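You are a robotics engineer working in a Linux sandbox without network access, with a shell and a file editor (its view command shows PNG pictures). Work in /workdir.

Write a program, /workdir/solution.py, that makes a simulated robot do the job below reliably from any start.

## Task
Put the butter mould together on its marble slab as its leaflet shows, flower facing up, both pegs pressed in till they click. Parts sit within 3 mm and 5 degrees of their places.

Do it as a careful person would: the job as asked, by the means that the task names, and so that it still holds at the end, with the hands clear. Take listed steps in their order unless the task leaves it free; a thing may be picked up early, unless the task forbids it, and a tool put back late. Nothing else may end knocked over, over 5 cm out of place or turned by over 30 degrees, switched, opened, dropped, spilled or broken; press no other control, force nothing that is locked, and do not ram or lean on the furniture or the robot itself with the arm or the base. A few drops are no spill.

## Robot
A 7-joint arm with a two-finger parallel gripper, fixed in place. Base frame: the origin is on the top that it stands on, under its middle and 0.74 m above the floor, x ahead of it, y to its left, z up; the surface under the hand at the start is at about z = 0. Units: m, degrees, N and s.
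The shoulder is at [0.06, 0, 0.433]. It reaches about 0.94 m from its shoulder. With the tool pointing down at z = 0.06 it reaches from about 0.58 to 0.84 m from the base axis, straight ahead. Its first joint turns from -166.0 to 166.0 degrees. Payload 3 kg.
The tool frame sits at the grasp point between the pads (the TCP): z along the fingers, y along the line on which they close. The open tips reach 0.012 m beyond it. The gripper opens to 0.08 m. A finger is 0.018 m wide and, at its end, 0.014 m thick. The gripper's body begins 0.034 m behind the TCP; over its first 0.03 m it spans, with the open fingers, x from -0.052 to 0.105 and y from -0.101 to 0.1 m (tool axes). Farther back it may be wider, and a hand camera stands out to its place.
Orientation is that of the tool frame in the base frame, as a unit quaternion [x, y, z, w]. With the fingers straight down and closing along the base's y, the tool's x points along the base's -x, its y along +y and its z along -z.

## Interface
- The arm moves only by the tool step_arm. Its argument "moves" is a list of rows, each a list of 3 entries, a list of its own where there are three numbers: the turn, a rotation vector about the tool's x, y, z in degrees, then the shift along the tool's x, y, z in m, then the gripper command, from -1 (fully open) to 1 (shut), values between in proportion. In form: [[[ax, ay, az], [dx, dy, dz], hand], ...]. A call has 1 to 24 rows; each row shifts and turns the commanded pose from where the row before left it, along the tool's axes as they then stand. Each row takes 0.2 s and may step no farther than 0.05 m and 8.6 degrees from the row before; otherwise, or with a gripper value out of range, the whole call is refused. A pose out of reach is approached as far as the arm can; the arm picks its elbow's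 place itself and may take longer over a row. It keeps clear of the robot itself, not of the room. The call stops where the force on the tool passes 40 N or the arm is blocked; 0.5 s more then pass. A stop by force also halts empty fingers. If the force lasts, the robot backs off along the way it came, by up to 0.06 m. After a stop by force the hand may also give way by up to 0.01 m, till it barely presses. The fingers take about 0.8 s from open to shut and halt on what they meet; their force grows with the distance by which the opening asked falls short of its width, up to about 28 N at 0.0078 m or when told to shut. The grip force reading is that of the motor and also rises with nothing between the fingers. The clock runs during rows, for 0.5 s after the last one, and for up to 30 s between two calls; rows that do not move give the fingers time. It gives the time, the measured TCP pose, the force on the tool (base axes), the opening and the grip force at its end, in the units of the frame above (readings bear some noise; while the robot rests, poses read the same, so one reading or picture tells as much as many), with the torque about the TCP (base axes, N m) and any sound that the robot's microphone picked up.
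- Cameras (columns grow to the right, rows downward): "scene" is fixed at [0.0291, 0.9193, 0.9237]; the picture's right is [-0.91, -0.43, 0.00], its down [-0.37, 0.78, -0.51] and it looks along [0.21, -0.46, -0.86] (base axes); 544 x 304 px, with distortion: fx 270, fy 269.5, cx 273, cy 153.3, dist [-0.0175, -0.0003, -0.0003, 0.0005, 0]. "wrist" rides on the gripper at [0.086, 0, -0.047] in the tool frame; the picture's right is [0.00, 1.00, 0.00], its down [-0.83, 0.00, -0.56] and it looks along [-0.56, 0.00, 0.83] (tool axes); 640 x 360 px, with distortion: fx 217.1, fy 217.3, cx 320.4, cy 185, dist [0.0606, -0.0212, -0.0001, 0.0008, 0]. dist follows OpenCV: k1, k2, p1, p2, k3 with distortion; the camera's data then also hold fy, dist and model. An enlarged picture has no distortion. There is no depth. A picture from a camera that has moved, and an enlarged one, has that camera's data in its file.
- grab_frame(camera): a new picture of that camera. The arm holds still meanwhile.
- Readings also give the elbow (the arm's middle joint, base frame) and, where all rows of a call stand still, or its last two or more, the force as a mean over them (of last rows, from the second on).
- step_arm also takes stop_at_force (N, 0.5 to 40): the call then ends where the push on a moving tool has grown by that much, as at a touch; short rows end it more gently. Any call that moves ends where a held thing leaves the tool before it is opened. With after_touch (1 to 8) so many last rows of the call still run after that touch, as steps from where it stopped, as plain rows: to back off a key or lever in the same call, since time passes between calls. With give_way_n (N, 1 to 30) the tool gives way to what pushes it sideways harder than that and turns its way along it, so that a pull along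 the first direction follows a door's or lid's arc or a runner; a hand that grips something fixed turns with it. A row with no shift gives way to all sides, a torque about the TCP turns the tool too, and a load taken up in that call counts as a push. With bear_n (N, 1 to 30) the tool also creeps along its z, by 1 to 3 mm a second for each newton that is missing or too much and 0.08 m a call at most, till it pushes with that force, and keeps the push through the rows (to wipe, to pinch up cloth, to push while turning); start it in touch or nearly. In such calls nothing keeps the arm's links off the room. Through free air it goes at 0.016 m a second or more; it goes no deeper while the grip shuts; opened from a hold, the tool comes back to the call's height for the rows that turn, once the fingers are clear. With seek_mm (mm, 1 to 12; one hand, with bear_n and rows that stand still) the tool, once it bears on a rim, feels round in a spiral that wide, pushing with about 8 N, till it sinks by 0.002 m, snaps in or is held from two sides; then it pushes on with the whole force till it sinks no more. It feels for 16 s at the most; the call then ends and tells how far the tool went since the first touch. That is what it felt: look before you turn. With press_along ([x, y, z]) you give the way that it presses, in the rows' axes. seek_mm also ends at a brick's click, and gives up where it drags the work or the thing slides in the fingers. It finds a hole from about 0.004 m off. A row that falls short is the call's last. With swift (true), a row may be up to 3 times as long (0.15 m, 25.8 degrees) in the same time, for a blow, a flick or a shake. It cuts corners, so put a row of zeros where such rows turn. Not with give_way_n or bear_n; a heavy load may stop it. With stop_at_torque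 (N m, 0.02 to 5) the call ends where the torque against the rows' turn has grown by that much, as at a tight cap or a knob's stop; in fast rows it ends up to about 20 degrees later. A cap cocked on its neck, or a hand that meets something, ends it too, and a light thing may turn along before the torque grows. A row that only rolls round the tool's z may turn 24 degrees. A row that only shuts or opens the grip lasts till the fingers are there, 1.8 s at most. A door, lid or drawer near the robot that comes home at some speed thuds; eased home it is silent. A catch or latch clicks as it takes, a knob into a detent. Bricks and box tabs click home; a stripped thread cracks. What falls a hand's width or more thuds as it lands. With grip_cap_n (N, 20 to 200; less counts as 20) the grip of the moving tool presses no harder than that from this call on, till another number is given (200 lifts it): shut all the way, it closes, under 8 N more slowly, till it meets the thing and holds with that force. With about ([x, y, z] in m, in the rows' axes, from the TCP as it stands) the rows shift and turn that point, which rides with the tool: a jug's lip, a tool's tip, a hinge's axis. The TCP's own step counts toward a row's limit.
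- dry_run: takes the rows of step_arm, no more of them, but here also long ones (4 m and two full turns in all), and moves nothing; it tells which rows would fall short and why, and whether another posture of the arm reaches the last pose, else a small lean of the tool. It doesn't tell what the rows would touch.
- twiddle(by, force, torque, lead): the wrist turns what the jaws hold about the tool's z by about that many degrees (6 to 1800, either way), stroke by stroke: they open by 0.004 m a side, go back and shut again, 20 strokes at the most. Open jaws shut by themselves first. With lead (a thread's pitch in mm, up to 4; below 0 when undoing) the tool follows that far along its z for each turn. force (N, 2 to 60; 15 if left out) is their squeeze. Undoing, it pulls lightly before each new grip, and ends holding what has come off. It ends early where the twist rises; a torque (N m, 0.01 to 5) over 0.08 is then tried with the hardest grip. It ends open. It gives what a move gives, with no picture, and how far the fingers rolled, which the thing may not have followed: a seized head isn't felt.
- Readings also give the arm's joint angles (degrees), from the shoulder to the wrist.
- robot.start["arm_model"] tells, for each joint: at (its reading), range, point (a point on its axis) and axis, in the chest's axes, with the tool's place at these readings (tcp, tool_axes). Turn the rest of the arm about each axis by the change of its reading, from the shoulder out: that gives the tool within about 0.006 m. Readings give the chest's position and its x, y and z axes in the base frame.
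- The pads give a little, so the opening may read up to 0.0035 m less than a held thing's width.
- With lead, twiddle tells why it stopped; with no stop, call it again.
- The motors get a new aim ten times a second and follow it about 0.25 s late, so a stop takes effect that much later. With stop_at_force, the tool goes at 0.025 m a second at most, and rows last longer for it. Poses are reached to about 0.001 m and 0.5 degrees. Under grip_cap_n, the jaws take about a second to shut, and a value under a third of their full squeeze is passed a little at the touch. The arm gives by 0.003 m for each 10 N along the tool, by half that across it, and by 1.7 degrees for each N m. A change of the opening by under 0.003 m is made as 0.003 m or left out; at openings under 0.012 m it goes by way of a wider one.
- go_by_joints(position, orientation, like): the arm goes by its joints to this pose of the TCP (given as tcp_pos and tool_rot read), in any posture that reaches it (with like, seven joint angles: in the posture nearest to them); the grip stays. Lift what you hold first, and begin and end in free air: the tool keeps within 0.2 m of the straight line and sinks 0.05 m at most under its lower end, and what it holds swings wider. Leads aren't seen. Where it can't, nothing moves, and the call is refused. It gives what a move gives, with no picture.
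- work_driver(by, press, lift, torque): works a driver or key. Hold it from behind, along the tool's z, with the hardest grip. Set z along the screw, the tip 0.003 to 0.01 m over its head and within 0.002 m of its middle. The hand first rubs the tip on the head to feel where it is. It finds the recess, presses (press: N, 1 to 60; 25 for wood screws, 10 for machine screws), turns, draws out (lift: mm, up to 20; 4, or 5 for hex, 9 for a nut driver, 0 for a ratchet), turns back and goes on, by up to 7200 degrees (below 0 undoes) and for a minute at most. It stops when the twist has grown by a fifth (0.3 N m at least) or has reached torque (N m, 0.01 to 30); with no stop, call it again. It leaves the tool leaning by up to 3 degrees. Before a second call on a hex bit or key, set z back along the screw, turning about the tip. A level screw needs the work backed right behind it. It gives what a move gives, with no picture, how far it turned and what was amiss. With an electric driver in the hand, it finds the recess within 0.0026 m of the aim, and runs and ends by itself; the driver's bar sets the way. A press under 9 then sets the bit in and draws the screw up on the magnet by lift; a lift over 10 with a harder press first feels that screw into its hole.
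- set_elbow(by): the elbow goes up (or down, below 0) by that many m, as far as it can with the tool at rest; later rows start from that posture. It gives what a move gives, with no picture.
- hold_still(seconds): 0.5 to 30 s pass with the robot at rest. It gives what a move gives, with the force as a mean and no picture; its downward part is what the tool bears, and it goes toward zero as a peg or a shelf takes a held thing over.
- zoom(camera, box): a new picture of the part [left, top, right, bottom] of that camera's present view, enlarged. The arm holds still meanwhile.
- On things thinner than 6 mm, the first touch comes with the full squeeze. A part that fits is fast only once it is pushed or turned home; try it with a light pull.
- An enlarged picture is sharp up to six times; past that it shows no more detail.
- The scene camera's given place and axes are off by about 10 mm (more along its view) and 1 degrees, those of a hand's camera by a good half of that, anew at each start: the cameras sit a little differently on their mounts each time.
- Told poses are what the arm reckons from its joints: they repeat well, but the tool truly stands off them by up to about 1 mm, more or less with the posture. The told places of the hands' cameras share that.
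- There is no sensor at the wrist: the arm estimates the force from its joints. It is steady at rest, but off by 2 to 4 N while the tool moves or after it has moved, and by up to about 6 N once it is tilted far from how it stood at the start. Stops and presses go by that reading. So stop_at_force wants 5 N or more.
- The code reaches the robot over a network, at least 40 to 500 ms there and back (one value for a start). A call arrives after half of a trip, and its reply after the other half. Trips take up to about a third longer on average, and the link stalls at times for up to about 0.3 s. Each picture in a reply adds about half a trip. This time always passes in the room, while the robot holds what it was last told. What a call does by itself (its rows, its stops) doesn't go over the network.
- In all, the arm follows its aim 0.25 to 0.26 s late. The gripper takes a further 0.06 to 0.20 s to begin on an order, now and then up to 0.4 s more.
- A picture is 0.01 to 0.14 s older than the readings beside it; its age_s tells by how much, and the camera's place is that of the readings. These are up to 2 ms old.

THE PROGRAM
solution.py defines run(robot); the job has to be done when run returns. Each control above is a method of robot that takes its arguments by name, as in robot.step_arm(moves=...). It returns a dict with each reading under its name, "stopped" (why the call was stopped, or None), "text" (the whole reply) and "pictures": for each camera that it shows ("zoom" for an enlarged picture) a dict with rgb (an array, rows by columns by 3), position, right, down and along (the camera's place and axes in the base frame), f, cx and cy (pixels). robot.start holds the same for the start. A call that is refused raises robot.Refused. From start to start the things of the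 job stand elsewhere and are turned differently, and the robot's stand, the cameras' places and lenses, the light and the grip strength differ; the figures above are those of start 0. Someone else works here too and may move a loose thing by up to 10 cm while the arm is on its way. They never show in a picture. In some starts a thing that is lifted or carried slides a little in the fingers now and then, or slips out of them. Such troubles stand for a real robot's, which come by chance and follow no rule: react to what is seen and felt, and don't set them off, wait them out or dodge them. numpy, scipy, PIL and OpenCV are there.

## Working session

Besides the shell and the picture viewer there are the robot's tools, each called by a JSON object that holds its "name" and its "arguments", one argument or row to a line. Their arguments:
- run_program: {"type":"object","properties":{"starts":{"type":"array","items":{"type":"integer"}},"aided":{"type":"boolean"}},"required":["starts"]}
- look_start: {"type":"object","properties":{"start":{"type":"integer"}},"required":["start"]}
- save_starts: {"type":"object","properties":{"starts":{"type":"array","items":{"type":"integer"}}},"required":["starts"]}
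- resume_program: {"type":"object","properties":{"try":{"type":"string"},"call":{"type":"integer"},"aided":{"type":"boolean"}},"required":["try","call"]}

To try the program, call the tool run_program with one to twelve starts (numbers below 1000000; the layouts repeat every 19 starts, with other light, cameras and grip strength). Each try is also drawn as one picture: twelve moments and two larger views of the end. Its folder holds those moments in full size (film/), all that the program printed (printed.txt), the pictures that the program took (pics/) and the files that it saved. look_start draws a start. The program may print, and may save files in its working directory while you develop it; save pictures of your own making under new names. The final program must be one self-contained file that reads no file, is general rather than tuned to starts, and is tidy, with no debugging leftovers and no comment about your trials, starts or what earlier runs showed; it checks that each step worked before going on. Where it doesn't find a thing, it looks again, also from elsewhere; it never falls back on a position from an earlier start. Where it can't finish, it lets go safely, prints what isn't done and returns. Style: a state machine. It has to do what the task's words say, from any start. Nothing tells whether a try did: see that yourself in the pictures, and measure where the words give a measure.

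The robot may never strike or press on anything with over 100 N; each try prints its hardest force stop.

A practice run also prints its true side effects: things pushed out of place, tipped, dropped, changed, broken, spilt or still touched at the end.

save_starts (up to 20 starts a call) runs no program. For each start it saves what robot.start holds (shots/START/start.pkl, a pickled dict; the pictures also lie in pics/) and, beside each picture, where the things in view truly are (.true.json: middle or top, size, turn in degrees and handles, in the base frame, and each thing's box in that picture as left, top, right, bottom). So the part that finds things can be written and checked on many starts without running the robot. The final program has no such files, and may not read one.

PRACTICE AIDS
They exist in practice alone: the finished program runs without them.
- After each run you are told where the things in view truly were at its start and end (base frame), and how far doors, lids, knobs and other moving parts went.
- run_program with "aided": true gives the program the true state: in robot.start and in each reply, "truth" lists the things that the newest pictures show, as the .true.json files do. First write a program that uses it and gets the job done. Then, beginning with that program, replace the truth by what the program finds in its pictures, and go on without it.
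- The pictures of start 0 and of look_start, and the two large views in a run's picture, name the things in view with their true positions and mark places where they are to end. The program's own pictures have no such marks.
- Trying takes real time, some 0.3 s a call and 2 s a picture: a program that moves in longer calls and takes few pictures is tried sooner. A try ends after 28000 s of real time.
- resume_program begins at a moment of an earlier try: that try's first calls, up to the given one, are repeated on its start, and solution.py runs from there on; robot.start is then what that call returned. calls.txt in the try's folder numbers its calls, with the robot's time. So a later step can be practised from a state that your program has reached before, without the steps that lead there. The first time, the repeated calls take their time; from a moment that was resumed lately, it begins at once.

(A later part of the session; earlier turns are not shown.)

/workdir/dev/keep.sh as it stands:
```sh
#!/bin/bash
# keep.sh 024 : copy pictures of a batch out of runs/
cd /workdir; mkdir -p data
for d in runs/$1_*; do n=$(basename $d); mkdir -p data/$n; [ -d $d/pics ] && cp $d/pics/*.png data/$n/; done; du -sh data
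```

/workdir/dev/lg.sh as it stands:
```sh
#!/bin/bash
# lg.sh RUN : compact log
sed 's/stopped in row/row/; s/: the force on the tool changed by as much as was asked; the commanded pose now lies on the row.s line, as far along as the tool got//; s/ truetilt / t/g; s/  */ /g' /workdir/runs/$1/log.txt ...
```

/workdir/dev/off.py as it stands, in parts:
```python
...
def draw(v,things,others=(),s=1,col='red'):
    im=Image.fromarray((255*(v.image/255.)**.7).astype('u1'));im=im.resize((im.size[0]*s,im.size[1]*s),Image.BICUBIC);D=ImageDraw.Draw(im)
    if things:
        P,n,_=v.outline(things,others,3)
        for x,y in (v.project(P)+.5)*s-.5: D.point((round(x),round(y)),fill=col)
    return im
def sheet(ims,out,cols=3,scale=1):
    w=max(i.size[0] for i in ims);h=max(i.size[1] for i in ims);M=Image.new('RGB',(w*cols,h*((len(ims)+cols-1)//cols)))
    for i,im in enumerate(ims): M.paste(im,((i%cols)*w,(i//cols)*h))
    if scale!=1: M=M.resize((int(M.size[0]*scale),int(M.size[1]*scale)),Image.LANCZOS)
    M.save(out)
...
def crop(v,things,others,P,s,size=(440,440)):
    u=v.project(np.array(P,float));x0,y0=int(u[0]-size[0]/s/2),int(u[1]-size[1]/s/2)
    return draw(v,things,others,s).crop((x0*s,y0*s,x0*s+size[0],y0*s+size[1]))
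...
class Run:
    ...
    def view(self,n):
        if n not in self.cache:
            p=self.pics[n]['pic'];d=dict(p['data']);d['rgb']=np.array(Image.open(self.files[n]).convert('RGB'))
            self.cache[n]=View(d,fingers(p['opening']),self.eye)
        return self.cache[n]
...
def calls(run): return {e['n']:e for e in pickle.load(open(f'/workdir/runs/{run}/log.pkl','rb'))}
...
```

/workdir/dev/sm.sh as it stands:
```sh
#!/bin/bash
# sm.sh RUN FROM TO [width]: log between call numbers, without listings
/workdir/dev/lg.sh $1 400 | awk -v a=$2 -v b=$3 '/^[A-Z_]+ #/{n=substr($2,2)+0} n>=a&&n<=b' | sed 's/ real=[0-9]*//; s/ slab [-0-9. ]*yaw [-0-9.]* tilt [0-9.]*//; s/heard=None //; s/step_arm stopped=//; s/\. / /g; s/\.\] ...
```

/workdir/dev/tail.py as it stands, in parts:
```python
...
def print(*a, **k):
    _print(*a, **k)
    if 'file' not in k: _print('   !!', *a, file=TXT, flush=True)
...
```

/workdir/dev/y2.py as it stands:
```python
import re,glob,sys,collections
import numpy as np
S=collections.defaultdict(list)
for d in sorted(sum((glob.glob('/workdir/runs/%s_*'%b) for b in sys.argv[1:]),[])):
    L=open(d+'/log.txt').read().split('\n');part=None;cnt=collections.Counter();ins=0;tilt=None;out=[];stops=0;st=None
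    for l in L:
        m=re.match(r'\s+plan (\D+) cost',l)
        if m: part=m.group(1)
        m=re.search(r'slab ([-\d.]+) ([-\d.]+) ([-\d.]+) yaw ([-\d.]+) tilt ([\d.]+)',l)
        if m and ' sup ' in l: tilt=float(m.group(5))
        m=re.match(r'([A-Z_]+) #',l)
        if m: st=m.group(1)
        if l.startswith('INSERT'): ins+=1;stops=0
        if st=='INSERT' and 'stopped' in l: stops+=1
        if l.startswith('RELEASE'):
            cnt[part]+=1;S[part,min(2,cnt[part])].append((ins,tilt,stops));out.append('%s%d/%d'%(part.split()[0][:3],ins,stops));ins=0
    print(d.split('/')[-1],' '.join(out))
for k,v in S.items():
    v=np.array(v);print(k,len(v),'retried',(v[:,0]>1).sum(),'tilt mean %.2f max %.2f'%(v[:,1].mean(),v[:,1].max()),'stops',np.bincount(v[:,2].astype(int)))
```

{"name": "run_program", "arguments": {
  "starts": [39,41,57,59,61,63,65,67,68,71,73,74],
  "aided": true
}}

```text
start 39: the program ran to its end; ended at 687 s after 297 calls; force stops 0; side effects: none; picture: runs/028_start39/film.png
truly, at the start (base frame, m): grooved marble slab middle [0.253, 0.133, 0.012], turned -87.0 degrees; long mould board middle [0.242, 0.397, 0.047], turned -92.0 degrees; short mould board middle [0.184, 0.453, 0.043], turned -92.0 degrees; walnut yoke middle [0.219, -0.163, 0.022], turned -90.0 degrees; long mould board middle [0.302, 0.395, 0.047], turned 88.0 degrees; short mould board middle [0.181, 0.343, 0.043], turned -92.0 degrees; walnut yoke middle [0.219, -0.213, 0.022], turned -90.0 degrees; carved flower print middle [0.199, -0.066, 0.015], turned -90.0 degrees; butter plunger middle [0.294, -0.066, 0.054], turned -90.0 degrees; boxwood peg middle [0.309, -0.163, 0.06], turned -180.0 degrees; boxwood peg middle [0.309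, -0.213, 0.06], turned -180.0 degrees; butter mould leaflet middle [0.486, 0.121, 0.133], turned -89.0 degrees; mould board rack middle [0.242, 0.397, 0.009], turned -92.0 degrees; yellow t-shirt middle [0.498, 0.589, 0.032], its own corners (two of the hem, then the upper outer ends) [[0.419, 0.585, 0.001], [0.491, 0.593, 0.001], [0.547, 0.491, 0.001], [0.443, 0.666, 0.001]], the middle of its top edge [0.582, 0.567, 0.005], 20% lying open
truly, at the end (base frame, m): grooved marble slab middle [0.253, 0.133, 0.012], turned -87.0 degrees; long mould board middle [0.219, 0.131, 0.055], turned -87.0 degrees; short mould board middle [0.255, 0.509, 0.018], turned -7.0 degrees; walnut yoke middle [0.219, -0.163, 0.022], turned -90.0 degrees; long mould board middle [0.286, 0.135, 0.055], turned 93.0 degrees; short mould board middle [0.249, 0.192, 0.059], turned -177.0 degrees; walnut yoke middle [0.219, -0.213, 0.022], turned -90.0 degrees; carved flower print middle [0.253, 0.133, 0.027], turned 93.0 degrees; butter plunger middle [-0.018, 0.47, 0.046], turned -80.0 degrees; boxwood peg middle [0.309, -0.213, 0.06], turned -180.0 degrees; mould parts board middle [0.249, -0.118, 0.017], turned -90.0 degrees; butter mould leaflet middle [0.486, 0.121, 0.133], turned -89.0 degrees; mould board rack middle [0.242, 0.396, 0.009], turned -92.0 degrees
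bring: the part slipped out of the fingers
bring: the part slipped out of the fingers
search: there is no place to look from
approach: the short board is not where it was
search: there is no place to look from
search: there is no place to look from
grip: the fingers did not close squarely on the short board
search: there is no place to look from
make_room: there is no way to take the short board
search: there is no place to look from
make_room: there is no way to take the short board
search: there is no place to look from
not done: a short board is not in its place
not done: a yoke is not in its place
not done: a yoke is not in its place
not done: a peg is not in its place
not done: a peg is not in its place
not done: a plunger is not in its place
calls 297 sim 686.8 real 2749 cpu 245 setbacks 30

start 41: the program ran to its end; ended at 664 s after 299 calls; force stops 0; side effects: none; picture: runs/028_start41/film.png
truly, at the start (base frame, m): grooved marble slab middle [0.325, -0.078, 0.012], turned -128.0 degrees; long mould board middle [0.54, 0.101, 0.047], turned -134.0 degrees; short mould board middle [0.536, 0.183, 0.043], turned -134.0 degrees; walnut yoke middle [0.113, -0.283, 0.022], turned -135.0 degrees; long mould board middle [0.583, 0.059, 0.047], turned 46.0 degrees; short mould board middle [0.459, 0.104, 0.043], turned -134.0 degrees; walnut yoke middle [0.078, -0.318, 0.022], turned -135.0 degrees; carved flower print middle [0.168, -0.2, 0.015], turned -135.0 degrees; butter plunger middle [0.235, -0.267, 0.054], turned -135.0 degrees; boxwood peg middle [0.177, -0.346, 0.06], turned 135.0 degrees; boxwood peg middle [0.141, -0.382, 0.06], turned 135.0 degrees; butter mould leaflet middle [0.49, -0.269, 0.133], turned -138.0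 degrees; mould board rack middle [0.54, 0.101, 0.009], turned -134.0 degrees; mould parts board middle [0.166, -0.272, 0.017], turned -135.0 degrees
truly, at the end (base frame, m): grooved marble slab middle [0.325, -0.078, 0.012], turned -128.0 degrees; long mould board middle [0.299, -0.057, 0.055], turned -128.0 degrees; short mould board middle [0.363, -0.031, 0.059], turned 142.0 degrees; walnut yoke middle [0.376, -0.014, 0.086], turned -128.0 degrees; long mould board middle [0.352, -0.099, 0.055], turned 52.0 degrees; short mould board middle [0.289, -0.126, 0.059], turned 142.0 degrees; walnut yoke middle [0.275, -0.143, 0.086], turned -128.0 degrees; butter plunger middle [0.325, -0.078, 0.08], turned -128.0 degrees; boxwood peg middle [0.275, -0.143, 0.069], turned 127.0 degrees; boxwood peg middle [0.376, -0.014, 0.069], turned 160.0 degrees; butter mould leaflet middle [0.49, -0.269, 0.133], turned -138.0 degrees; mould board rack middle [0.54, 0.102, 0.009], turned -134.0 degrees; mould parts board middle [0.166, -0.272, 0.017], turned -135.0 degrees
calls 299 sim 663.6 real 2964 cpu 180 setbacks 0

start 57: the program ran to its end; ended at 1381 s after 808 calls; force stops 0; side effects: none; picture: runs/028_start57/film.png
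truly, at the start (base frame, m): grooved marble slab middle [0.262, 0.477, 0.012], turned -96.0 degrees; long mould board middle [0.296, 0.751, 0.047], turned -97.0 degrees; short mould board middle [0.243, 0.813, 0.043], turned -97.0 degrees; walnut yoke middle [0.28, 0.18, 0.022], turned -90.0 degrees; long mould board middle [0.356, 0.744, 0.047], turned 83.0 degrees; short mould board middle [0.23, 0.704, 0.043], turned -97.0 degrees; walnut yoke middle [0.304, 0.099, 0.018], turned -160.0 degrees; carved flower print middle [0.26, 0.277, 0.015], turned -90.0 degrees; butter plunger middle [0.355, 0.277, 0.054], turned -90.0 degrees; boxwood peg middle [0.37, 0.18, 0.06], turned 180.0 degrees; boxwood peg middle [0.37, 0.13, 0.06], turned 180.0 degrees; mould parts board middle [0.31, 0.225, 0.017], turned -90.0 degrees; butter mould leaflet middle [0.542, 0.503, 0.133], turned -93.0 degrees
truly, at the end (base frame, m): grooved marble slab middle [0.253, 0.473, 0.012], turned -99.0 degrees; long mould board middle [0.219, 0.477, 0.055], turned -99.0 degrees; short mould board middle [0.243, 0.413, 0.059], turned -9.0 degrees; walnut yoke middle [0.265, 0.553, 0.086], turned -98.0 degrees; long mould board middle [0.286, 0.467, 0.055], turned 81.0 degrees; short mould board middle [0.261, 0.532, 0.059], turned 171.0 degrees; walnut yoke middle [0.24, 0.391, 0.086], turned -99.0 degrees; carved flower print middle [0.253, 0.472, 0.027], turned -99.0 degrees; butter plunger middle [-0.041, 0.471, 0.046], turned -78.0 degrees; boxwood peg middle [0.265, 0.554, 0.069], turned -158.0 degrees; boxwood peg middle [0.309, 0.132, 0.015], turned 88.0 degrees; mould board rack middle [0.295, 0.751, 0.009], turned -97.0 degrees; butter mould leaflet middle [0.542, 0.503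, 0.133], turned -93.0 degrees
press: something was still between the fingers
press: the peg does not click
inspect: a peg is not in its place
approach: the peg is not where it was
approach: the peg is not where it was
insert: the peg does not go into its place
insert: the peg does not go into its place
inspect: a yoke is not in its place
approach: the yoke is not where it was
approach: the yoke is not where it was
approach: the peg is not where it was
grip: the fingers did not close squarely on the peg
approach: the peg is not where it was
not done: a peg is not in its place
not done: a plunger is not in its place
calls 808 sim 1380.2 real 6980 cpu 476 setbacks 30

start 59: the program ran to its end; ended at 886 s after 428 calls; force stops 0; side effects: none; picture: runs/028_start59/film.png
truly, at the start (base frame, m): grooved marble slab middle [0.31, 0.48, 0.012], turned -90.0 degrees; long mould board middle [0.297, 0.753, 0.047], turned -95.0 degrees; short mould board middle [0.242, 0.813, 0.043], turned -95.0 degrees; walnut yoke middle [0.27, 0.18, 0.022], turned -88.0 degrees; long mould board middle [0.357, 0.748, 0.047], turned 85.0 degrees; short mould board middle [0.232, 0.703, 0.043], turned -95.0 degrees; walnut yoke middle [0.271, 0.13, 0.022], turned -88.0 degrees; carved flower print middle [0.247, 0.277, 0.015], turned -88.0 degrees; butter plunger middle [0.342, 0.28, 0.054], turned -88.0 degrees; boxwood peg middle [0.36, 0.183, 0.06], turned -178.0 degrees; boxwood peg middle [0.361, 0.133, 0.06], turned -178.0 degrees; mould parts board middle [0.298, 0.226, 0.017], turned -88.0 degrees; butter mould leaflet middle [0.536, 0.474, 0.133], turned -91.0 degrees
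truly, at the end (base frame, m): grooved marble slab middle [0.31, 0.48, 0.012], turned -90.0 degrees; long mould board middle [0.276, 0.481, 0.055], turned -90.0 degrees; short mould board middle [0.31, 0.42, 0.059], turned 180.0 degrees; walnut yoke middle [0.311, 0.562, 0.086], turned -90.0 degrees; long mould board middle [0.345, 0.48, 0.055], turned 90.0 degrees; short mould board middle [0.311, 0.54, 0.059], turned 180.0 degrees; walnut yoke middle [0.31, 0.398, 0.086], turned -90.0 degrees; butter plunger middle [0.31, 0.481, 0.08], turned -90.0 degrees; boxwood peg middle [0.31, 0.398, 0.069], turned -179.0 degrees; boxwood peg middle [0.31, 0.562, 0.069], turned 176.0 degrees; butter mould leaflet middle [0.536, 0.474, 0.133], turned -91.0 degrees; mould parts board middle [0.299, 0.226, 0.017], turned -88.0 degrees; mould board rack middle [0.298, 0.753, 0.009], turned -95.0 degrees
bring: the part slipped out of the fingers
calls 428 sim 884.7 real 3777 cpu 242 setbacks 5

start 61: the program ran to its end; ended at 922 s after 420 calls; force stops 0; side effects: none; picture: runs/028_start61/film.png
truly, at the start (base frame, m): grooved marble slab middle [0.365, -0.059, 0.012], turned 146.0 degrees; long mould board middle [0.527, 0.088, 0.047], turned -135.0 degrees; short mould board middle [0.523, 0.17, 0.043], turned -135.0 degrees; walnut yoke middle [0.113, -0.272, 0.022], turned -132.0 degrees; long mould board middle [0.569, 0.046, 0.047], turned 45.0 degrees; short mould board middle [0.445, 0.092, 0.043], turned -135.0 degrees; walnut yoke middle [0.08, -0.309, 0.022], turned -132.0 degrees; carved flower print middle [0.163, -0.187, 0.015], turned -132.0 degrees; butter plunger middle [0.234, -0.25, 0.054], turned -132.0 degrees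; boxwood peg middle [0.18, -0.332, 0.06], turned 138.0 degrees; boxwood peg middle [0.147, -0.37, 0.06], turned 138.0 degrees; mould board rack middle [0.527, 0.088, 0.009], turned -135.0 degrees; butter mould leaflet middle [0.542, -0.225, 0.133], turned -136.0 degrees
truly, at the end (base frame, m): grooved marble slab middle [0.365, -0.059, 0.012], turned 146.0 degrees; long mould board middle [0.385, -0.031, 0.055], turned 146.0 degrees; short mould board middle [0.415, -0.093, 0.059], turned -124.0 degrees; walnut yoke middle [0.298, -0.013, 0.086], turned 145.0 degrees; long mould board middle [0.346, -0.087, 0.055], turned -34.0 degrees; short mould board middle [0.316, -0.025, 0.059], turned -124.0 degrees; walnut yoke middle [0.432, -0.106, 0.086], turned 146.0 degrees; carved flower print middle [0.365, -0.06, 0.027], turned -34.0 degrees; butter plunger middle [0.234, -0.25, 0.054], turned -132.0 degrees; boxwood peg middle [0.18, -0.332, 0.06], turned 138.0 degrees; boxwood peg middle [0.401, -0.079, 0.104], turned 20.0 degrees; butter mould leaflet middle [0.542, -0.225, 0.133], turned -136.0 degrees; mould board rack middle [0.527, 0.089, 0.009], turned -135.0 degrees; mould parts board middle [0.166, -0.259, 0.017], turned -132.0 degrees
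press: something was still between the fingers
press: the peg does not click
press: the peg does not click
press: the peg does not click
press: the peg does not click
press: the peg does not click
press: the peg does not click
press: the peg does not click
press: the peg does not click
not done: a peg is not in its place
not done: a plunger is not in its place
not done: a peg is not pressed home
calls 420 sim 921.8 real 3452 cpu 211 setbacks 33

start 63: the program ran to its end; ended at 580 s after 343 calls; force stops 1, the hardest at 40 N; side effects: none; picture: runs/028_start63/film.png
truly, at the start (base frame, m): grooved marble slab middle [0.31, 0.48, 0.012], turned -90.0 degrees; long mould board middle [0.31, 0.738, 0.047], turned -90.0 degrees; short mould board middle [0.25, 0.793, 0.043], turned -90.0 degrees; walnut yoke middle [0.28, 0.18, 0.022], turned -90.0 degrees; long mould board middle [0.37, 0.737, 0.047], turned 90.0 degrees; short mould board middle [0.249, 0.683, 0.043], turned -90.0 degrees; walnut yoke middle [0.28, 0.13, 0.022], turned -90.0 degrees; carved flower print middle [0.26, 0.277, 0.015], turned -90.0 degrees; butter plunger middle [0.355, 0.277, 0.054], turned -90.0 degrees; boxwood peg middle [0.37, 0.18, 0.06], turned 180.0 degrees; boxwood peg middle [0.37, 0.13, 0.06], turned 180.0 degrees; butter mould leaflet middle [0.538, 0.496, 0.133], turned -85.0 degrees; mould parts board middle [0.31, 0.225, 0.017], turned -90.0 degrees; teal swim shorts middle [0.545, 0.029, 0.031], its own corners (two of the hem, then the upper outer ends) [[0.502, 0.061, 0.001], [0.532, -0.051, 0.001], [0.578, -0.013, 0.004], [0.599, 0.022, 0.001]], the middle of its top edge [0.655, 0.006, 0.02], 24% lying open
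truly, at the end (base frame, m): grooved marble slab middle [0.31, 0.48, 0.012], turned -90.0 degrees; long mould board middle [0.276, 0.48, 0.055], turned -90.0 degrees; short mould board middle [0.31, 0.42, 0.059], turned 0.0 degrees; walnut yoke middle [0.311, 0.563, 0.086], turned -90.0 degrees; long mould board middle [0.344, 0.48, 0.055], turned 90.0 degrees; short mould board middle [0.31, 0.54, 0.059], turned 180.0 degrees; walnut yoke middle [0.31, 0.399, 0.086], turned -90.0 degrees; butter plunger middle [0.31, 0.48, 0.08], turned -90.0 degrees; boxwood peg middle [0.31, 0.562, 0.069], turned -153.0 degrees; boxwood peg middle [0.31, 0.398, 0.069], turned 172.0 degrees; butter mould leaflet middle [0.538, 0.496, 0.133], turned -85.0 degrees; mould board rack middle [0.309, 0.737, 0.009], turned -91.0 degrees; mould parts board middle [0.31, 0.225, 0.017], turned -90.0 degrees
calls 343 sim 579.5 real 2726 cpu 174 setbacks 0

start 65: the program ran to its end; ended at 703 s after 324 calls; force stops 0; side effects: none; picture: runs/028_start65/film.png
truly, at the start (base frame, m): grooved marble slab middle [0.287, 0.385, 0.012], turned -86.0 degrees; long mould board middle [0.283, 0.65, 0.047], turned -93.0 degrees; short mould board middle [0.225, 0.708, 0.043], turned -93.0 degrees; walnut yoke middle [0.28, 0.08, 0.022], turned -90.0 degrees; long mould board middle [0.343, 0.647, 0.047], turned 87.0 degrees; short mould board middle [0.22, 0.598, 0.043], turned -93.0 degrees; walnut yoke middle [0.28, 0.03, 0.022], turned -90.0 degrees; carved flower print middle [0.26, 0.177, 0.015], turned -90.0 degrees; butter plunger middle [0.367, 0.199, 0.054], turned 25.0 degrees; boxwood peg middle [0.37, 0.08, 0.06], turned -180.0 degrees; boxwood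 peg middle [0.37, 0.03, 0.06], turned -180.0 degrees; butter mould leaflet middle [0.54, 0.38, 0.133], turned -90.0 degrees; mould parts board middle [0.31, 0.125, 0.017], turned -90.0 degrees; teal swim shorts middle [0.545, -0.07, 0.031], its own corners (two of the hem, then the upper outer ends) [[0.502, -0.039, 0.001], [0.532, -0.151, 0.001], [0.578, -0.112, 0.004], [0.599, -0.078, 0.001]], the middle of its top edge [0.655, -0.094, 0.02], 24% lying open
truly, at the end (base frame, m): grooved marble slab middle [0.287, 0.385, 0.012], turned -86.0 degrees; long mould board middle [0.253, 0.383, 0.055], turned -86.0 degrees; short mould board middle [0.282, 0.445, 0.059], turned -175.0 degrees; walnut yoke middle [0.281, 0.467, 0.086], turned -85.0 degrees; long mould board middle [0.321, 0.388, 0.055], turned 94.0 degrees; short mould board middle [0.292, 0.325, 0.059], turned -176.0 degrees; walnut yoke middle [0.293, 0.304, 0.086], turned -85.0 degrees; butter plunger middle [0.287, 0.386, 0.08], turned 94.0 degrees; boxwood peg middle [0.293, 0.303, 0.069], turned -179.0 degrees; boxwood peg middle [0.281, 0.467, 0.069], turned -178.0 degrees; butter mould leaflet middle [0.54, 0.38, 0.133], turned -90.0 degrees; mould parts board middle [0.31, 0.125, 0.017], turned -90.0 degrees; mould board rack middle [0.282, 0.65, 0.009], turned -93.0 degrees
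bring: the part slipped out of the fingers
approach: the long board is not where it was
bring: the part slipped out of the fingers
calls 324 sim 702.0 real 2965 cpu 203 setbacks 3

start 67: the program ran to its end; ended at 665 s after 333 calls; force stops 0; side effects: none; picture: runs/028_start67/film.png
truly, at the start (base frame, m): grooved marble slab middle [0.365, -0.05, 0.012], turned -138.0 degrees; long mould board middle [0.558, 0.15, 0.047], turned -138.0 degrees; short mould board middle [0.559, 0.231, 0.043], turned -138.0 degrees; walnut yoke middle [0.148, -0.247, 0.022], turned -135.0 degrees; long mould board middle [0.598, 0.105, 0.047], turned 42.0 degrees; short mould board middle [0.477, 0.158, 0.043], turned -138.0 degrees; walnut yoke middle [0.113, -0.283, 0.022], turned -135.0 degrees; carved flower print middle [0.203, -0.165, 0.015], turned -135.0 degrees; butter plunger middle [0.27, -0.232, 0.054], turned -135.0 degrees; boxwood peg middle [0.212, -0.311, 0.06], turned 135.0 degrees; boxwood peg middle [0.177, -0.346, 0.06], turned 135.0 degrees; teal swim shorts middle [0.23, -0.541, 0.031], its own corners (two of the hem, then the upper outer ends) [[0.221, -0.489, 0.001], [0.163, -0.589, 0.001], [0.223, -0.595, 0.004], [0.262, -0.585, 0.001]], the middle of its top edge [0.291, -0.635, 0.02], 24% lying open; mould parts board middle [0.202, -0.237, 0.017], turned -135.0 degrees; butter mould leaflet middle [0.548, -0.214, 0.133], turned -135.0 degrees
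truly, at the end (base frame, m): grooved marble slab middle [0.342, 0.022, 0.012], turned -137.0 degrees; long mould board middle [0.319, 0.047, 0.055], turned -137.0 degrees; short mould board middle [0.386, 0.063, 0.059], turned 133.0 degrees; walnut yoke middle [0.282, -0.034, 0.086], turned -137.0 degrees; long mould board middle [0.366, -0.003, 0.055], turned 43.0 degrees; short mould board middle [0.299, -0.019, 0.059], turned 133.0 degrees; walnut yoke middle [0.402, 0.078, 0.086], turned -137.0 degrees; butter plunger middle [0.342, 0.022, 0.08], turned -137.0 degrees; boxwood peg middle [0.402, 0.078, 0.069], turned 117.0 degrees; boxwood peg middle [0.283, -0.034, 0.069], turned 118.0 degrees; mould board rack middle [0.558, 0.15, 0.009], turned -138.0 degrees; butter mould leaflet middle [0.548, -0.214, 0.133], turned -135.0 degrees; mould parts board middle [0.202, -0.237, 0.017], turned -135.0 degrees
align: the mould does not look as it should
inspect: the slab is not where it was
calls 333 sim 664.8 real 3084 cpu 195 setbacks 2

start 68: the program ran to its end; ended at 565 s after 295 calls; force stops 1, the hardest at 40 N; side effects: none; picture: runs/028_start68/film.png
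truly, at the start (base frame, m): grooved marble slab middle [0.302, 0.376, 0.012], turned -86.0 degrees; long mould board middle [0.29, 0.637, 0.047], turned -100.0 degrees; short mould board middle [0.24, 0.701, 0.043], turned -100.0 degrees; walnut yoke middle [0.28, 0.08, 0.022], turned -90.0 degrees; long mould board middle [0.349, 0.627, 0.047], turned 80.0 degrees; short mould board middle [0.222, 0.592, 0.043], turned -100.0 degrees; walnut yoke middle [0.28, 0.03, 0.022], turned -90.0 degrees; carved flower print middle [0.26, 0.177, 0.015], turned -90.0 degrees; butter plunger middle [0.355, 0.177, 0.054], turned -90.0 degrees; boxwood peg middle [0.37, 0.08, 0.06], turned 180.0 degrees; boxwood peg middle [0.37, 0.03, 0.06], turned 180.0 degrees
truly, at the end (base frame, m): grooved marble slab middle [0.302, 0.376, 0.012], turned -86.0 degrees; long mould board middle [0.268, 0.373, 0.055], turned -86.0 degrees; short mould board middle [0.298, 0.435, 0.059], turned -175.0 degrees; walnut yoke middle [0.296, 0.458, 0.086], turned -86.0 degrees; long mould board middle [0.336, 0.378, 0.055], turned 95.0 degrees; short mould board middle [0.307, 0.316, 0.059], turned -176.0 degrees; walnut yoke middle [0.309, 0.294, 0.086], turned -85.0 degrees; butter plunger middle [0.302, 0.376, 0.08], turned -85.0 degrees; boxwood peg middle [0.308, 0.294, 0.069], turned -175.0 degrees; boxwood peg middle [0.296, 0.457, 0.069], turned -179.0 degrees; butter mould leaflet middle [0.54, 0.363, 0.133], turned -86.0 degrees; mould parts board middle [0.31, 0.125, 0.017], turned -90.0 degrees; mould board rack middle [0.29, 0.637, 0.009], turned -100.0 degrees
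calls 295 sim 564.6 real 2543 cpu 146 setbacks 0

start 71: the program ran to its end; ended at 561 s after 304 calls; force stops 0; side effects: none; picture: runs/028_start71/film.png
truly, at the start (base frame, m): grooved marble slab middle [0.28, 0.303, 0.012], turned -5.0 degrees; long mould board middle [0.308, 0.536, 0.047], turned -95.0 degrees; short mould board middle [0.253, 0.596, 0.043], turned -95.0 degrees; walnut yoke middle [0.289, -0.019, 0.022], turned -83.0 degrees; long mould board middle [0.368, 0.53, 0.047], turned 85.0 degrees; short mould board middle [0.243, 0.486, 0.043], turned -95.0 degrees; walnut yoke middle [0.295, -0.068, 0.022], turned -83.0 degrees; carved flower print middle [0.257, 0.075, 0.015], turned -83.0 degrees; butter plunger middle [0.364, 0.143, 0.054], turned -81.0 degrees; boxwood peg middle [0.379, -0.008, 0.06], turned -173.0 degrees; boxwood peg middle [0.385, -0.057, 0.06], turned -173.0 degrees; butter mould leaflet middle [0.54, 0.28, 0.133], turned -90.0 degrees; mould board rack middle [0.308, 0.536, 0.009], turned -95.0 degrees; mould parts board middle [0.313, 0.03, 0.017], turned -83.0 degrees
truly, at the end (base frame, m): grooved marble slab middle [0.28, 0.303, 0.012], turned -5.0 degrees; long mould board middle [0.283, 0.337, 0.055], turned 175.0 degrees; short mould board middle [0.221, 0.308, 0.059], turned -95.0 degrees; walnut yoke middle [0.362, 0.296, 0.086], turned -5.0 degrees; long mould board middle [0.277, 0.269, 0.055], turned -5.0 degrees; short mould board middle [0.34, 0.297, 0.059], turned -95.0 degrees; walnut yoke middle [0.198, 0.311, 0.086], turned -5.0 degrees; butter plunger middle [0.28, 0.303, 0.08], turned -5.0 degrees; boxwood peg middle [0.199, 0.31, 0.069], turned -174.0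 degrees; boxwood peg middle [0.362, 0.296, 0.069], turned -178.0 degrees; butter mould leaflet middle [0.54, 0.28, 0.133], turned -90.0 degrees; mould parts board middle [0.313, 0.03, 0.017], turned -83.0 degrees; mould board rack middle [0.308, 0.536, 0.009], turned -95.0 degrees
calls 304 sim 561.4 real 2491 cpu 148 setbacks 0

start 73: the program ran to its end; ended at 778 s after 396 calls; force stops 0; side effects: none; picture: runs/028_start73/film.png
truly, at the start (base frame, m): grooved marble slab middle [0.346, -0.086, 0.012], turned -135.0 degrees; long mould board middle [0.521, 0.09, 0.047], turned -139.0 degrees; short mould board middle [0.523, 0.171, 0.043], turned -139.0 degrees; walnut yoke middle [0.113, -0.283, 0.022], turned -135.0 degrees; long mould board middle [0.561, 0.045, 0.047], turned 41.0 degrees; short mould board middle [0.44, 0.099, 0.043], turned -139.0 degrees; walnut yoke middle [0.074, -0.351, 0.018], turned -86.0 degrees; carved flower print middle [0.168, -0.2, 0.015], turned -135.0 degrees; butter plunger middle [0.252, -0.267, 0.054], turned 32.0 degrees; boxwood peg middle [0.177, -0.346, 0.06], turned 135.0 degrees; boxwood peg middle [0.141, -0.382, 0.06], turned 135.0 degrees; mould board rack middle [0.521, 0.09, 0.009], turned -139.0 degrees; butter mould leaflet middle [0.522, -0.249, 0.133], turned -131.0 degrees; yellow t-shirt middle [0.84, 0.064, 0.032], its own corners (two of the hem, then the upper outer ends) [[0.78, 0.117, 0.001], [0.837, 0.072, 0.001], [0.805, -0.04, 0.001], [0.855, 0.158, 0.001]], the middle of its top edge [0.883, -0.011, 0.005], 20% lying open
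truly, at the end (base frame, m): grooved marble slab middle [0.346, -0.086, 0.012], turned -135.0 degrees; long mould board middle [0.321, -0.062, 0.055], turned -135.0 degrees; short mould board middle [0.388, -0.043, 0.059], turned 135.0 degrees; walnut yoke middle [0.288, -0.144, 0.086], turned -135.0 degrees; long mould board middle [0.37, -0.11, 0.055], turned 45.0 degrees; short mould board middle [0.303, -0.129, 0.059], turned 135.0 degrees; walnut yoke middle [0.403, -0.028, 0.086], turned -135.0 degrees; butter plunger middle [0.346, -0.086, 0.08], turned 45.0 degrees; boxwood peg middle [0.288, -0.144, 0.069], turned 152.0 degrees; boxwood peg middle [0.404, -0.028, 0.069], turned -179.0 degrees; butter mould leaflet middle [0.522, -0.249, 0.133], turned -131.0 degrees; mould parts board middle [0.166, -0.272, 0.017], turned -135.0 degrees; mould board rack middle [0.521, 0.09, 0.009], turned -139.0 degrees
bring: the part slipped out of the fingers
approach: the yoke is not where it was
bring: the part slipped out of the fingers
calls 396 sim 776.8 real 3439 cpu 228 setbacks 3

start 74: the program ran to its end; ended at 998 s after 449 calls; force stops 0; side effects: none; picture: runs/028_start74/film.png
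truly, at the start (base frame, m): grooved marble slab middle [0.31, 0.48, 0.012], turned -90.0 degrees; long mould board middle [0.296, 0.735, 0.047], turned -97.0 degrees; short mould board middle [0.243, 0.797, 0.043], turned -97.0 degrees; walnut yoke middle [0.28, 0.18, 0.022], turned -90.0 degrees; long mould board middle [0.356, 0.728, 0.047], turned 83.0 degrees; short mould board middle [0.23, 0.688, 0.043], turned -97.0 degrees; walnut yoke middle [0.28, 0.13, 0.022], turned -90.0 degrees; carved flower print middle [0.26, 0.277, 0.015], turned -90.0 degrees; butter plunger middle [0.358, 0.251, 0.054], turned 180.0 degrees; boxwood peg middle [0.37, 0.18, 0.06], turned 180.0 degrees; boxwood peg middle [0.37, 0.13, 0.06], turned 180.0 degrees; butter mould leaflet middle [0.538, 0.492, 0.133], turned -89.0 degrees; mould parts board middle [0.31, 0.225, 0.017], turned -90.0 degrees; teal swim shorts middle [0.545, 0.029, 0.031], its own corners (two of the hem, then the upper outer ends) [[0.502, 0.061, 0.001], [0.532, -0.051, 0.001], [0.578, -0.013, 0.004], [0.599, 0.022, 0.001]], the middle of its top edge [0.655, 0.006, 0.02], 24% lying open
truly, at the end (base frame, m): grooved marble slab middle [0.31, 0.48, 0.012], turned -90.0 degrees; long mould board middle [0.276, 0.48, 0.055], turned -90.0 degrees; short mould board middle [0.31, 0.419, 0.059], turned 0.0 degrees; walnut yoke middle [0.31, 0.562, 0.086], turned -90.0 degrees; long mould board middle [0.344, 0.48, 0.055], turned 90.0 degrees; short mould board middle [0.31, 0.54, 0.059], turned 180.0 degrees; walnut yoke middle [0.311, 0.398, 0.086], turned -90.0 degrees; butter plunger middle [0.31, 0.48, 0.08], turned 90.0 degrees; boxwood peg middle [0.31, 0.398, 0.069], turned -177.0 degrees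; boxwood peg middle [0.31, 0.562, 0.069], turned 177.0 degrees; butter mould leaflet middle [0.538, 0.492, 0.133], turned -89.0 degrees; mould parts board middle [0.31, 0.225, 0.017], turned -90.0 degrees; mould board rack middle [0.296, 0.735, 0.009], turned -97.0 degrees
bring: the part slipped out of the fingers
bring: the part slipped out of the fingers
bring: the part slipped out of the fingers
bring: the part slipped out of the fingers
calls 449 sim 997.6 real 4244 cpu 267 setbacks 4
```

```bash
cd /workdir; dev/keep.sh 028; python dev/y2.py 028; dev/sm.sh 028_start61 225 330 200
```

```text
1.8G	data
028_start39 flo1/0 lon1/0 lon1/1 sho1/1
028_start41 flo1/0 lon1/0 lon1/1 sho1/0 sho1/1 yok1/0 yok1/0 peg1/0 peg1/0 plu1/0
028_start57 flo1/0 lon1/0 lon1/0 sho1/1 sho1/0 yok1/0 yok1/0 peg1/0 peg1/0 yok13/0
028_start59 flo1/0 lon4/0 lon1/0 sho1/0 sho1/0 yok1/0 yok1/0 peg1/0 peg1/0 plu1/0
028_start61 flo1/0 lon1/0 lon1/1 sho1/1 sho1/1 yok1/0 yok1/0 peg1/0
028_start63 flo1/0 lon1/1 lon4/1 sho1/0 sho1/0 yok1/0 yok1/0 peg1/0 peg1/0 plu1/0
028_start65 flo1/0 lon1/1 lon1/0 sho1/1 sho1/1 yok1/0 yok1/0 peg2/0 peg1/0 plu1/0
028_start67 flo1/0 lon1/1 lon1/1 sho1/1 sho1/1 yok1/0 yok1/0 peg1/0 peg1/0 plu1/1
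028_start68 flo1/0 lon1/0 lon1/0 sho1/1 sho1/1 yok1/0 yok1/0 peg1/0 peg1/0 plu1/0
028_start71 flo1/1 lon1/1 lon1/1 sho1/1 sho1/1 yok1/0 yok1/0 peg1/0 peg1/0 plu1/1
028_start73 flo1/0 lon1/0 lon1/1 sho1/1 sho1/1 yok1/0 yok1/0 peg1/0 peg1/0 plu1/1
028_start74 flo2/2 lon1/0 lon1/0 sho1/1 sho4/2 yok1/0 yok1/0 peg1/0 peg1/0 plu1/0
('flower print', 1) 12 retried 1 tilt mean 0.09 max 0.20 stops [10  1  1]
('long board', 1) 12 retried 1 tilt mean 0.09 max 0.20 stops [8 4]
('long board', 2) 12 retried 1 tilt mean 0.07 max 0.20 stops [5 7]
('short board', 1) 12 retried 0 tilt mean 0.20 max 0.40 stops [3 9]
('short board', 2) 11 retried 1 tilt mean 0.15 max 0.30 stops [3 7 1]
('yoke', 1) 11 retried 0 tilt mean 0.18 max 0.30 stops [11]
('yoke', 2) 12 retried 1 tilt mean 0.22 max 0.40 stops [12]
('peg', 1) 11 retried 1 tilt mean 0.21 max 0.30 stops [11]
('peg', 2) 10 retried 0 tilt mean 0.18 max 0.30 stops [10]
('plunger', 1) 9 retried 0 tilt mean 0.18 max 0.30 stops [6 3]
ALIGN #226 t=417
 #229 sup 0.75 0.77 d0.13 off [-1.5 -0.5 99.3] [ 0.4 0.8 -0.2] hold [ 0.7 1.1 90.5] 0.8 [err [-2 -0 -0.6] 0 t1] [err [-1.8 -0.1 -0.5] -0 t0]
 #233 sup 0.76 0.76 d0.12 off [-0.2 0.1 81.3] [0.3 0.1 0.3] hold [ 0.8 1.1 90.6] 0.8 [err [-1.9 0.1 -0.4] 0 t1] [err [-1.5 -0.2 -0.3] -0 t0]
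INSERT #233 t=422
 ends [-0.3 -1 1.4] q [ -24 21 4 154 -25 5 -171]
PRESS #237 t=436
 !! press: something was still between the fingers
INSPECT #239 t=438
 check peg [ 1.1 -1 0 ] 0.6 0.5 6 -1 
 check yoke [-0.3 0.4 0 ] 0.2 0.89 101 101 
 check yoke [-0.6 0.1 -0 ] 0.1 0.9 133 131 
 check short board [-0.4 -3.7 0.1] 3.8 0.86 96 86 
 check short board [ 0 -0.8 0 ] 0.4 0.65 50 49 
 check long board [-0.3 0.1 -0 ] 0.1 0.7 164 166 
 check long board [0.4 0.3 0 ] 0.1 0.67 150 151 
 check flower print [ 0 0.4 -0 ] 1.0 0.69 107 95 
PRESS #246 t=449
 !! press: the peg does not click
INSPECT #263 t=500
 check peg [ 1.6 -1.8 -0 ] 0.3 0.5 7 -13 
 check yoke [-0.4 0.4 0 ] 0.3 0.9 99 98 
 check yoke [-0.6 0.1 -0 ] 0.1 0.91 142 141 
 check short board [-0.2 -3.8 0.3] 4.1 0.77 55 48 
 check short board [ 0 -0.5 0 ] 0.2 0.65 44 45 
 check long board [-0.4 0 0 ] 0.1 0.71 166 165 
 check long board [0.6 0.6 0 ] 0.3 0.67 135 132 
 check flower print [-0.3 0.4 -0 ] 0.3 0.7 115 112 
PRESS #270 t=511
 !! press: the peg does not click
INSPECT #286 t=559
 check peg [ 0.3 -0.7 0 ] 0.8 0.45 2 -9 
 check yoke [-0.2 0.1 0 ] 0.4 0.93 100 100 
 check yoke [-0.5 0.6 -0 ] 0.2 0.88 120 120 
 check short board [ 0.1 -6.3 1.2] 6.3 0.71 54 46 
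 check short board [0.2 0 0 ] 0.3 0.67 45 43 
 check long board [ 0.2 -0.1 0 ] 0.2 0.7 163 161 
 check long board [0.1 0.7 0 ] 0.5 0.7 152 152 
 check flower print [ 0.1 1 -0 ] 1.1 0.68 89 79 
PRESS #293 t=570
 !! press: the peg does not click
INSPECT #309 t=620
 check peg [ 1.3 -0.8 0 ] 0.4 0.47 4 -4 
 check yoke [-0.3 0.2 0 ] 0.6 0.92 116 117 
 check yoke [-0.8 -0.1 -0 ] 0.3 0.9 129 128 
 check short board [0.2 0.6 0 ] 0.2 0.67 41 41 
 check short board [ 0.5 -0.7 0 ] 0.3 0.63 44 41 
 check long board [-0.4 -0.2 0 ] 0.3 0.64 122 125 
 check long board [0 0.6 0 ] 0.3 0.65 133 123 
 check flower print [-0.3 0.4 -0 ] 0.3 0.68 133 128 
PRESS #315 t=630
 !! press: the peg does not click
```

View /workdir/runs/028_start61/film.png

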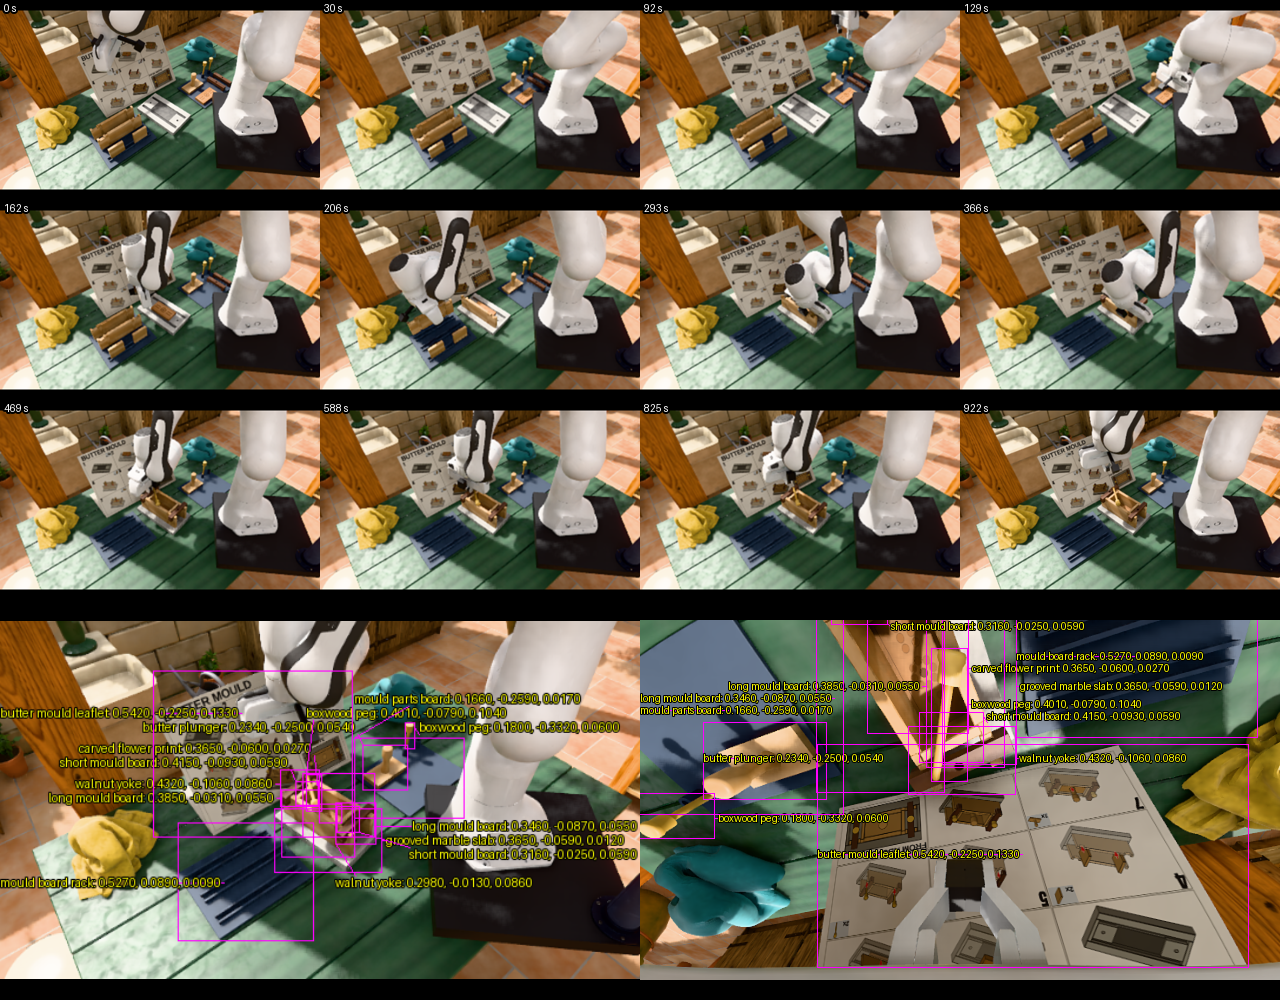

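```bash
cd /workdir/dev; cat > y5.py <<'E'
from off import *
run,lo,hi=sys.argv[1],int(sys.argv[2]),int(sys.argv[3]);keys=sys.argv[4:]
C=calls(run)
for n in range(lo,hi+1):
    if n not in C: continue
    e=C[n];r=e['reply'];T=r.get('truth') or [];T=T if isinstance(T,list) else T['things']
    s=' | '.join('%s t%s'%(' '.join('%d'%round(x*1e3) for x in t['centre']),t.get('tilt')) for t in T if any(k in t['name'] for k in keys))
    m=e['args'].get('moves')
    print(n,e['call'][:5],'' if not m else '%d rows g%.2f'%(len(m),m[-1][2]),(np.array(r['tcp_pos'])*1e3).round(1) if 'tcp_pos' in r else '','w %.1f'%(r.get('gripper_width',0)*1e3),'gf',r.get('grip_force'),r.get('force'),'t',r.get('t'),(r.get('stopped') or '')[:25],r.get('heard') or '',s)
E
python y5.py 028_start61 230 240 peg; grep -n 'still between' -B12 ../runs/028_start57/log.txt | cut -c1-200 | head -30
```

```text
230 step_ 4 rows g1.00 [ 433.1 -104.5  197. ] w 17.5 gf 40.6 [0.9, 1.5, 3.5] t 422.2   180 -332 60 t0 | 433 -105 159 t1
231 grab_   w 0.0 gf None None t None   180 -332 60 t0 | 433 -105 159 t1
232 zoom   w 0.0 gf None None t None   180 -332 60 t0 | 433 -105 159 t1
233 zoom   w 0.0 gf None None t None   180 -332 60 t0 | 433 -105 159 t1
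234 step_ 7 rows g1.00 [ 434.3 -104.   176.3] w 17.5 gf 40.7 [1.0, 0.2, 2.8] t 427.5   180 -332 60 t0 | 434 -105 139 t1
235 step_ 21 rows g1.00 [ 433.7 -105.1  117.1] w 17.5 gf 41.1 [-3.4, 0.1, 13.8] t 432.3   180 -332 60 t0 | 433 -106 79 t0
236 step_ 1 rows g-0.35 [ 432.9 -104.5  116.7] w 54.1 gf 0.0 [-0.8, 2.6, 2.0] t 433.9   180 -332 60 t0 | 431 -113 83 t14
237 step_ 6 rows g-0.35 [ 433.7 -104.9  178.6] w 54.5 gf 0.1 [0.1, 0.7, -0.2] t 435.7   180 -332 60 t0 | 431 -118 142 t7
238 step_ 1 rows g1.00 [ 434.3 -105.6  180.5] w 17.8 gf 40.8 [-1.1, -0.7, 5.5] t 436.9   180 -332 60 t0 | 433 -106 143 t1
239 step_ 1 rows g0.00 [ 434.4 -105.6  180.5] w 39.9 gf 0.0 [0.0, 1.1, 0.3] t 438.4   180 -332 60 t0 | 432 -112 144 t7
240 go_by  [ 411.  -113.8  235.8] w 39.9 gf 0.3 [0.2, 0.3, 0.3] t 440.4   180 -332 60 t0 | 401 -78 104 t90
193-APPROACH #254 t=462 real=2143
194-      peg 369.3 128.5 9.0 yaw -2.5 tilt 0.3 [err [-0.5 -1.7  1.5] 0 truetilt 0]
195-GRIP #258 t=470 real=2172
196-   width 17.6 q [ 21.  22.  -1. 162. -11.  -4. -87.]
197-BRING #262 t=477 real=2190
198-ALIGN #266 t=481 real=2217
199-   #269 sup 0.82 0.75 d0.15 off [ 0.3  1.6 99.9] [ 0.9 -0.4  0.2] hold [ 0.8 -0.2 90.4] 0.7 slab 262.4 476.1 0.2 yaw 84.2 tilt 0.2 [err [-0.7 -0.2 -0.2] 0 truetilt 1] [err [ 0.4 -0.9  0.2] 0 truet
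200-   #273 sup 0.83 0.74 d0.13 off [-0.6 -0.6 81. ] [-0.1  0.2 -0.2] hold [ 0.9 -0.4 90.7] 0.8 slab 262.6 476.3 0.2 yaw 84.1 tilt 0.2 [err [-0.5 -0.3 -0.1] 0 truetilt 1] [err [ 0.6 -0.7  0.2] 0 truet
201-INSERT #273 t=486 real=2267
202-   ends [0.1 0.3 0.6] q [ 62.  24.   1. 145.  -3.  11. -48.]
203-RELEASE #275 t=496 real=2327
204-PRESS #277 t=499 real=2355
205:   !! press: something was still between the fingers
```

```bash
cd /workdir/dev; python y5.py 028_start57 273 279 peg; cat > y6.py <<'E'
from off import *
R=Run('028_start61');v=R.view(231)
im=draw(v,[],(),4).crop((4*250,4*170,4*390,4*300))
R2=Run('028_start57');v2=R2.view(271)
im2=draw(v2,[],(),4).crop((4*250,4*170,4*390,4*300))
sheet([im,im2,draw(R.view(232),[]),draw(R2.view(272),[])],'/tmp/a.png',2)
E
python y6.py; ls ../runs/028_start61/film
```

```text
273 zoom   w 0.0 gf None None t None   271 559 69 t0 | 254 395 159 t1
274 step_ 7 rows g1.00 [254.8 395.3 177.7] w 17.6 gf 28.1 [0.5, 0.6, -1.3] t 491.0   271 559 69 t0 | 255 396 140 t1
275 step_ 22 rows g1.00 [254.4 395.3 116.9] w 17.4 gf 27.8 [-2.2, -0.6, 9.5] t 496.0   271 559 69 t0 | 254 396 79 t0
276 step_ 1 rows g-0.35 [256.  396.9 116.2] w 52.4 gf 0.0 [4.6, 6.5, -3.5] t 497.6   270 555 69 t1 | 243 392 80 t5
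277 step_ 6 rows g-0.35 [254.7 395.1 178.6] w 53.5 gf 0.1 [1.2, 0.7, -1.3] t 499.3   269 552 69 t0 | 239 389 141 t2
278 step_ 1 rows g1.00 [254.  394.9 178.4] w 19.9 gf 28.1 [-0.8, 0.2, -0.9] t 500.5   269 552 69 t0 | 248 395 135 t9
279 step_ 1 rows g0.00 [254.4 395.1 178.8] w 39.8 gf 0.1 [0.9, 2.1, -1.8] t 501.6   269 552 69 t0 | 243 391 119 t3
00_0s.png
01_30s.png
02_92s.png
03_129s.png
04_162s.png
05_206s.png
06_293s.png
07_366s.png
08_469s.png
09_588s.png
10_825s.png
11_922s.png
```

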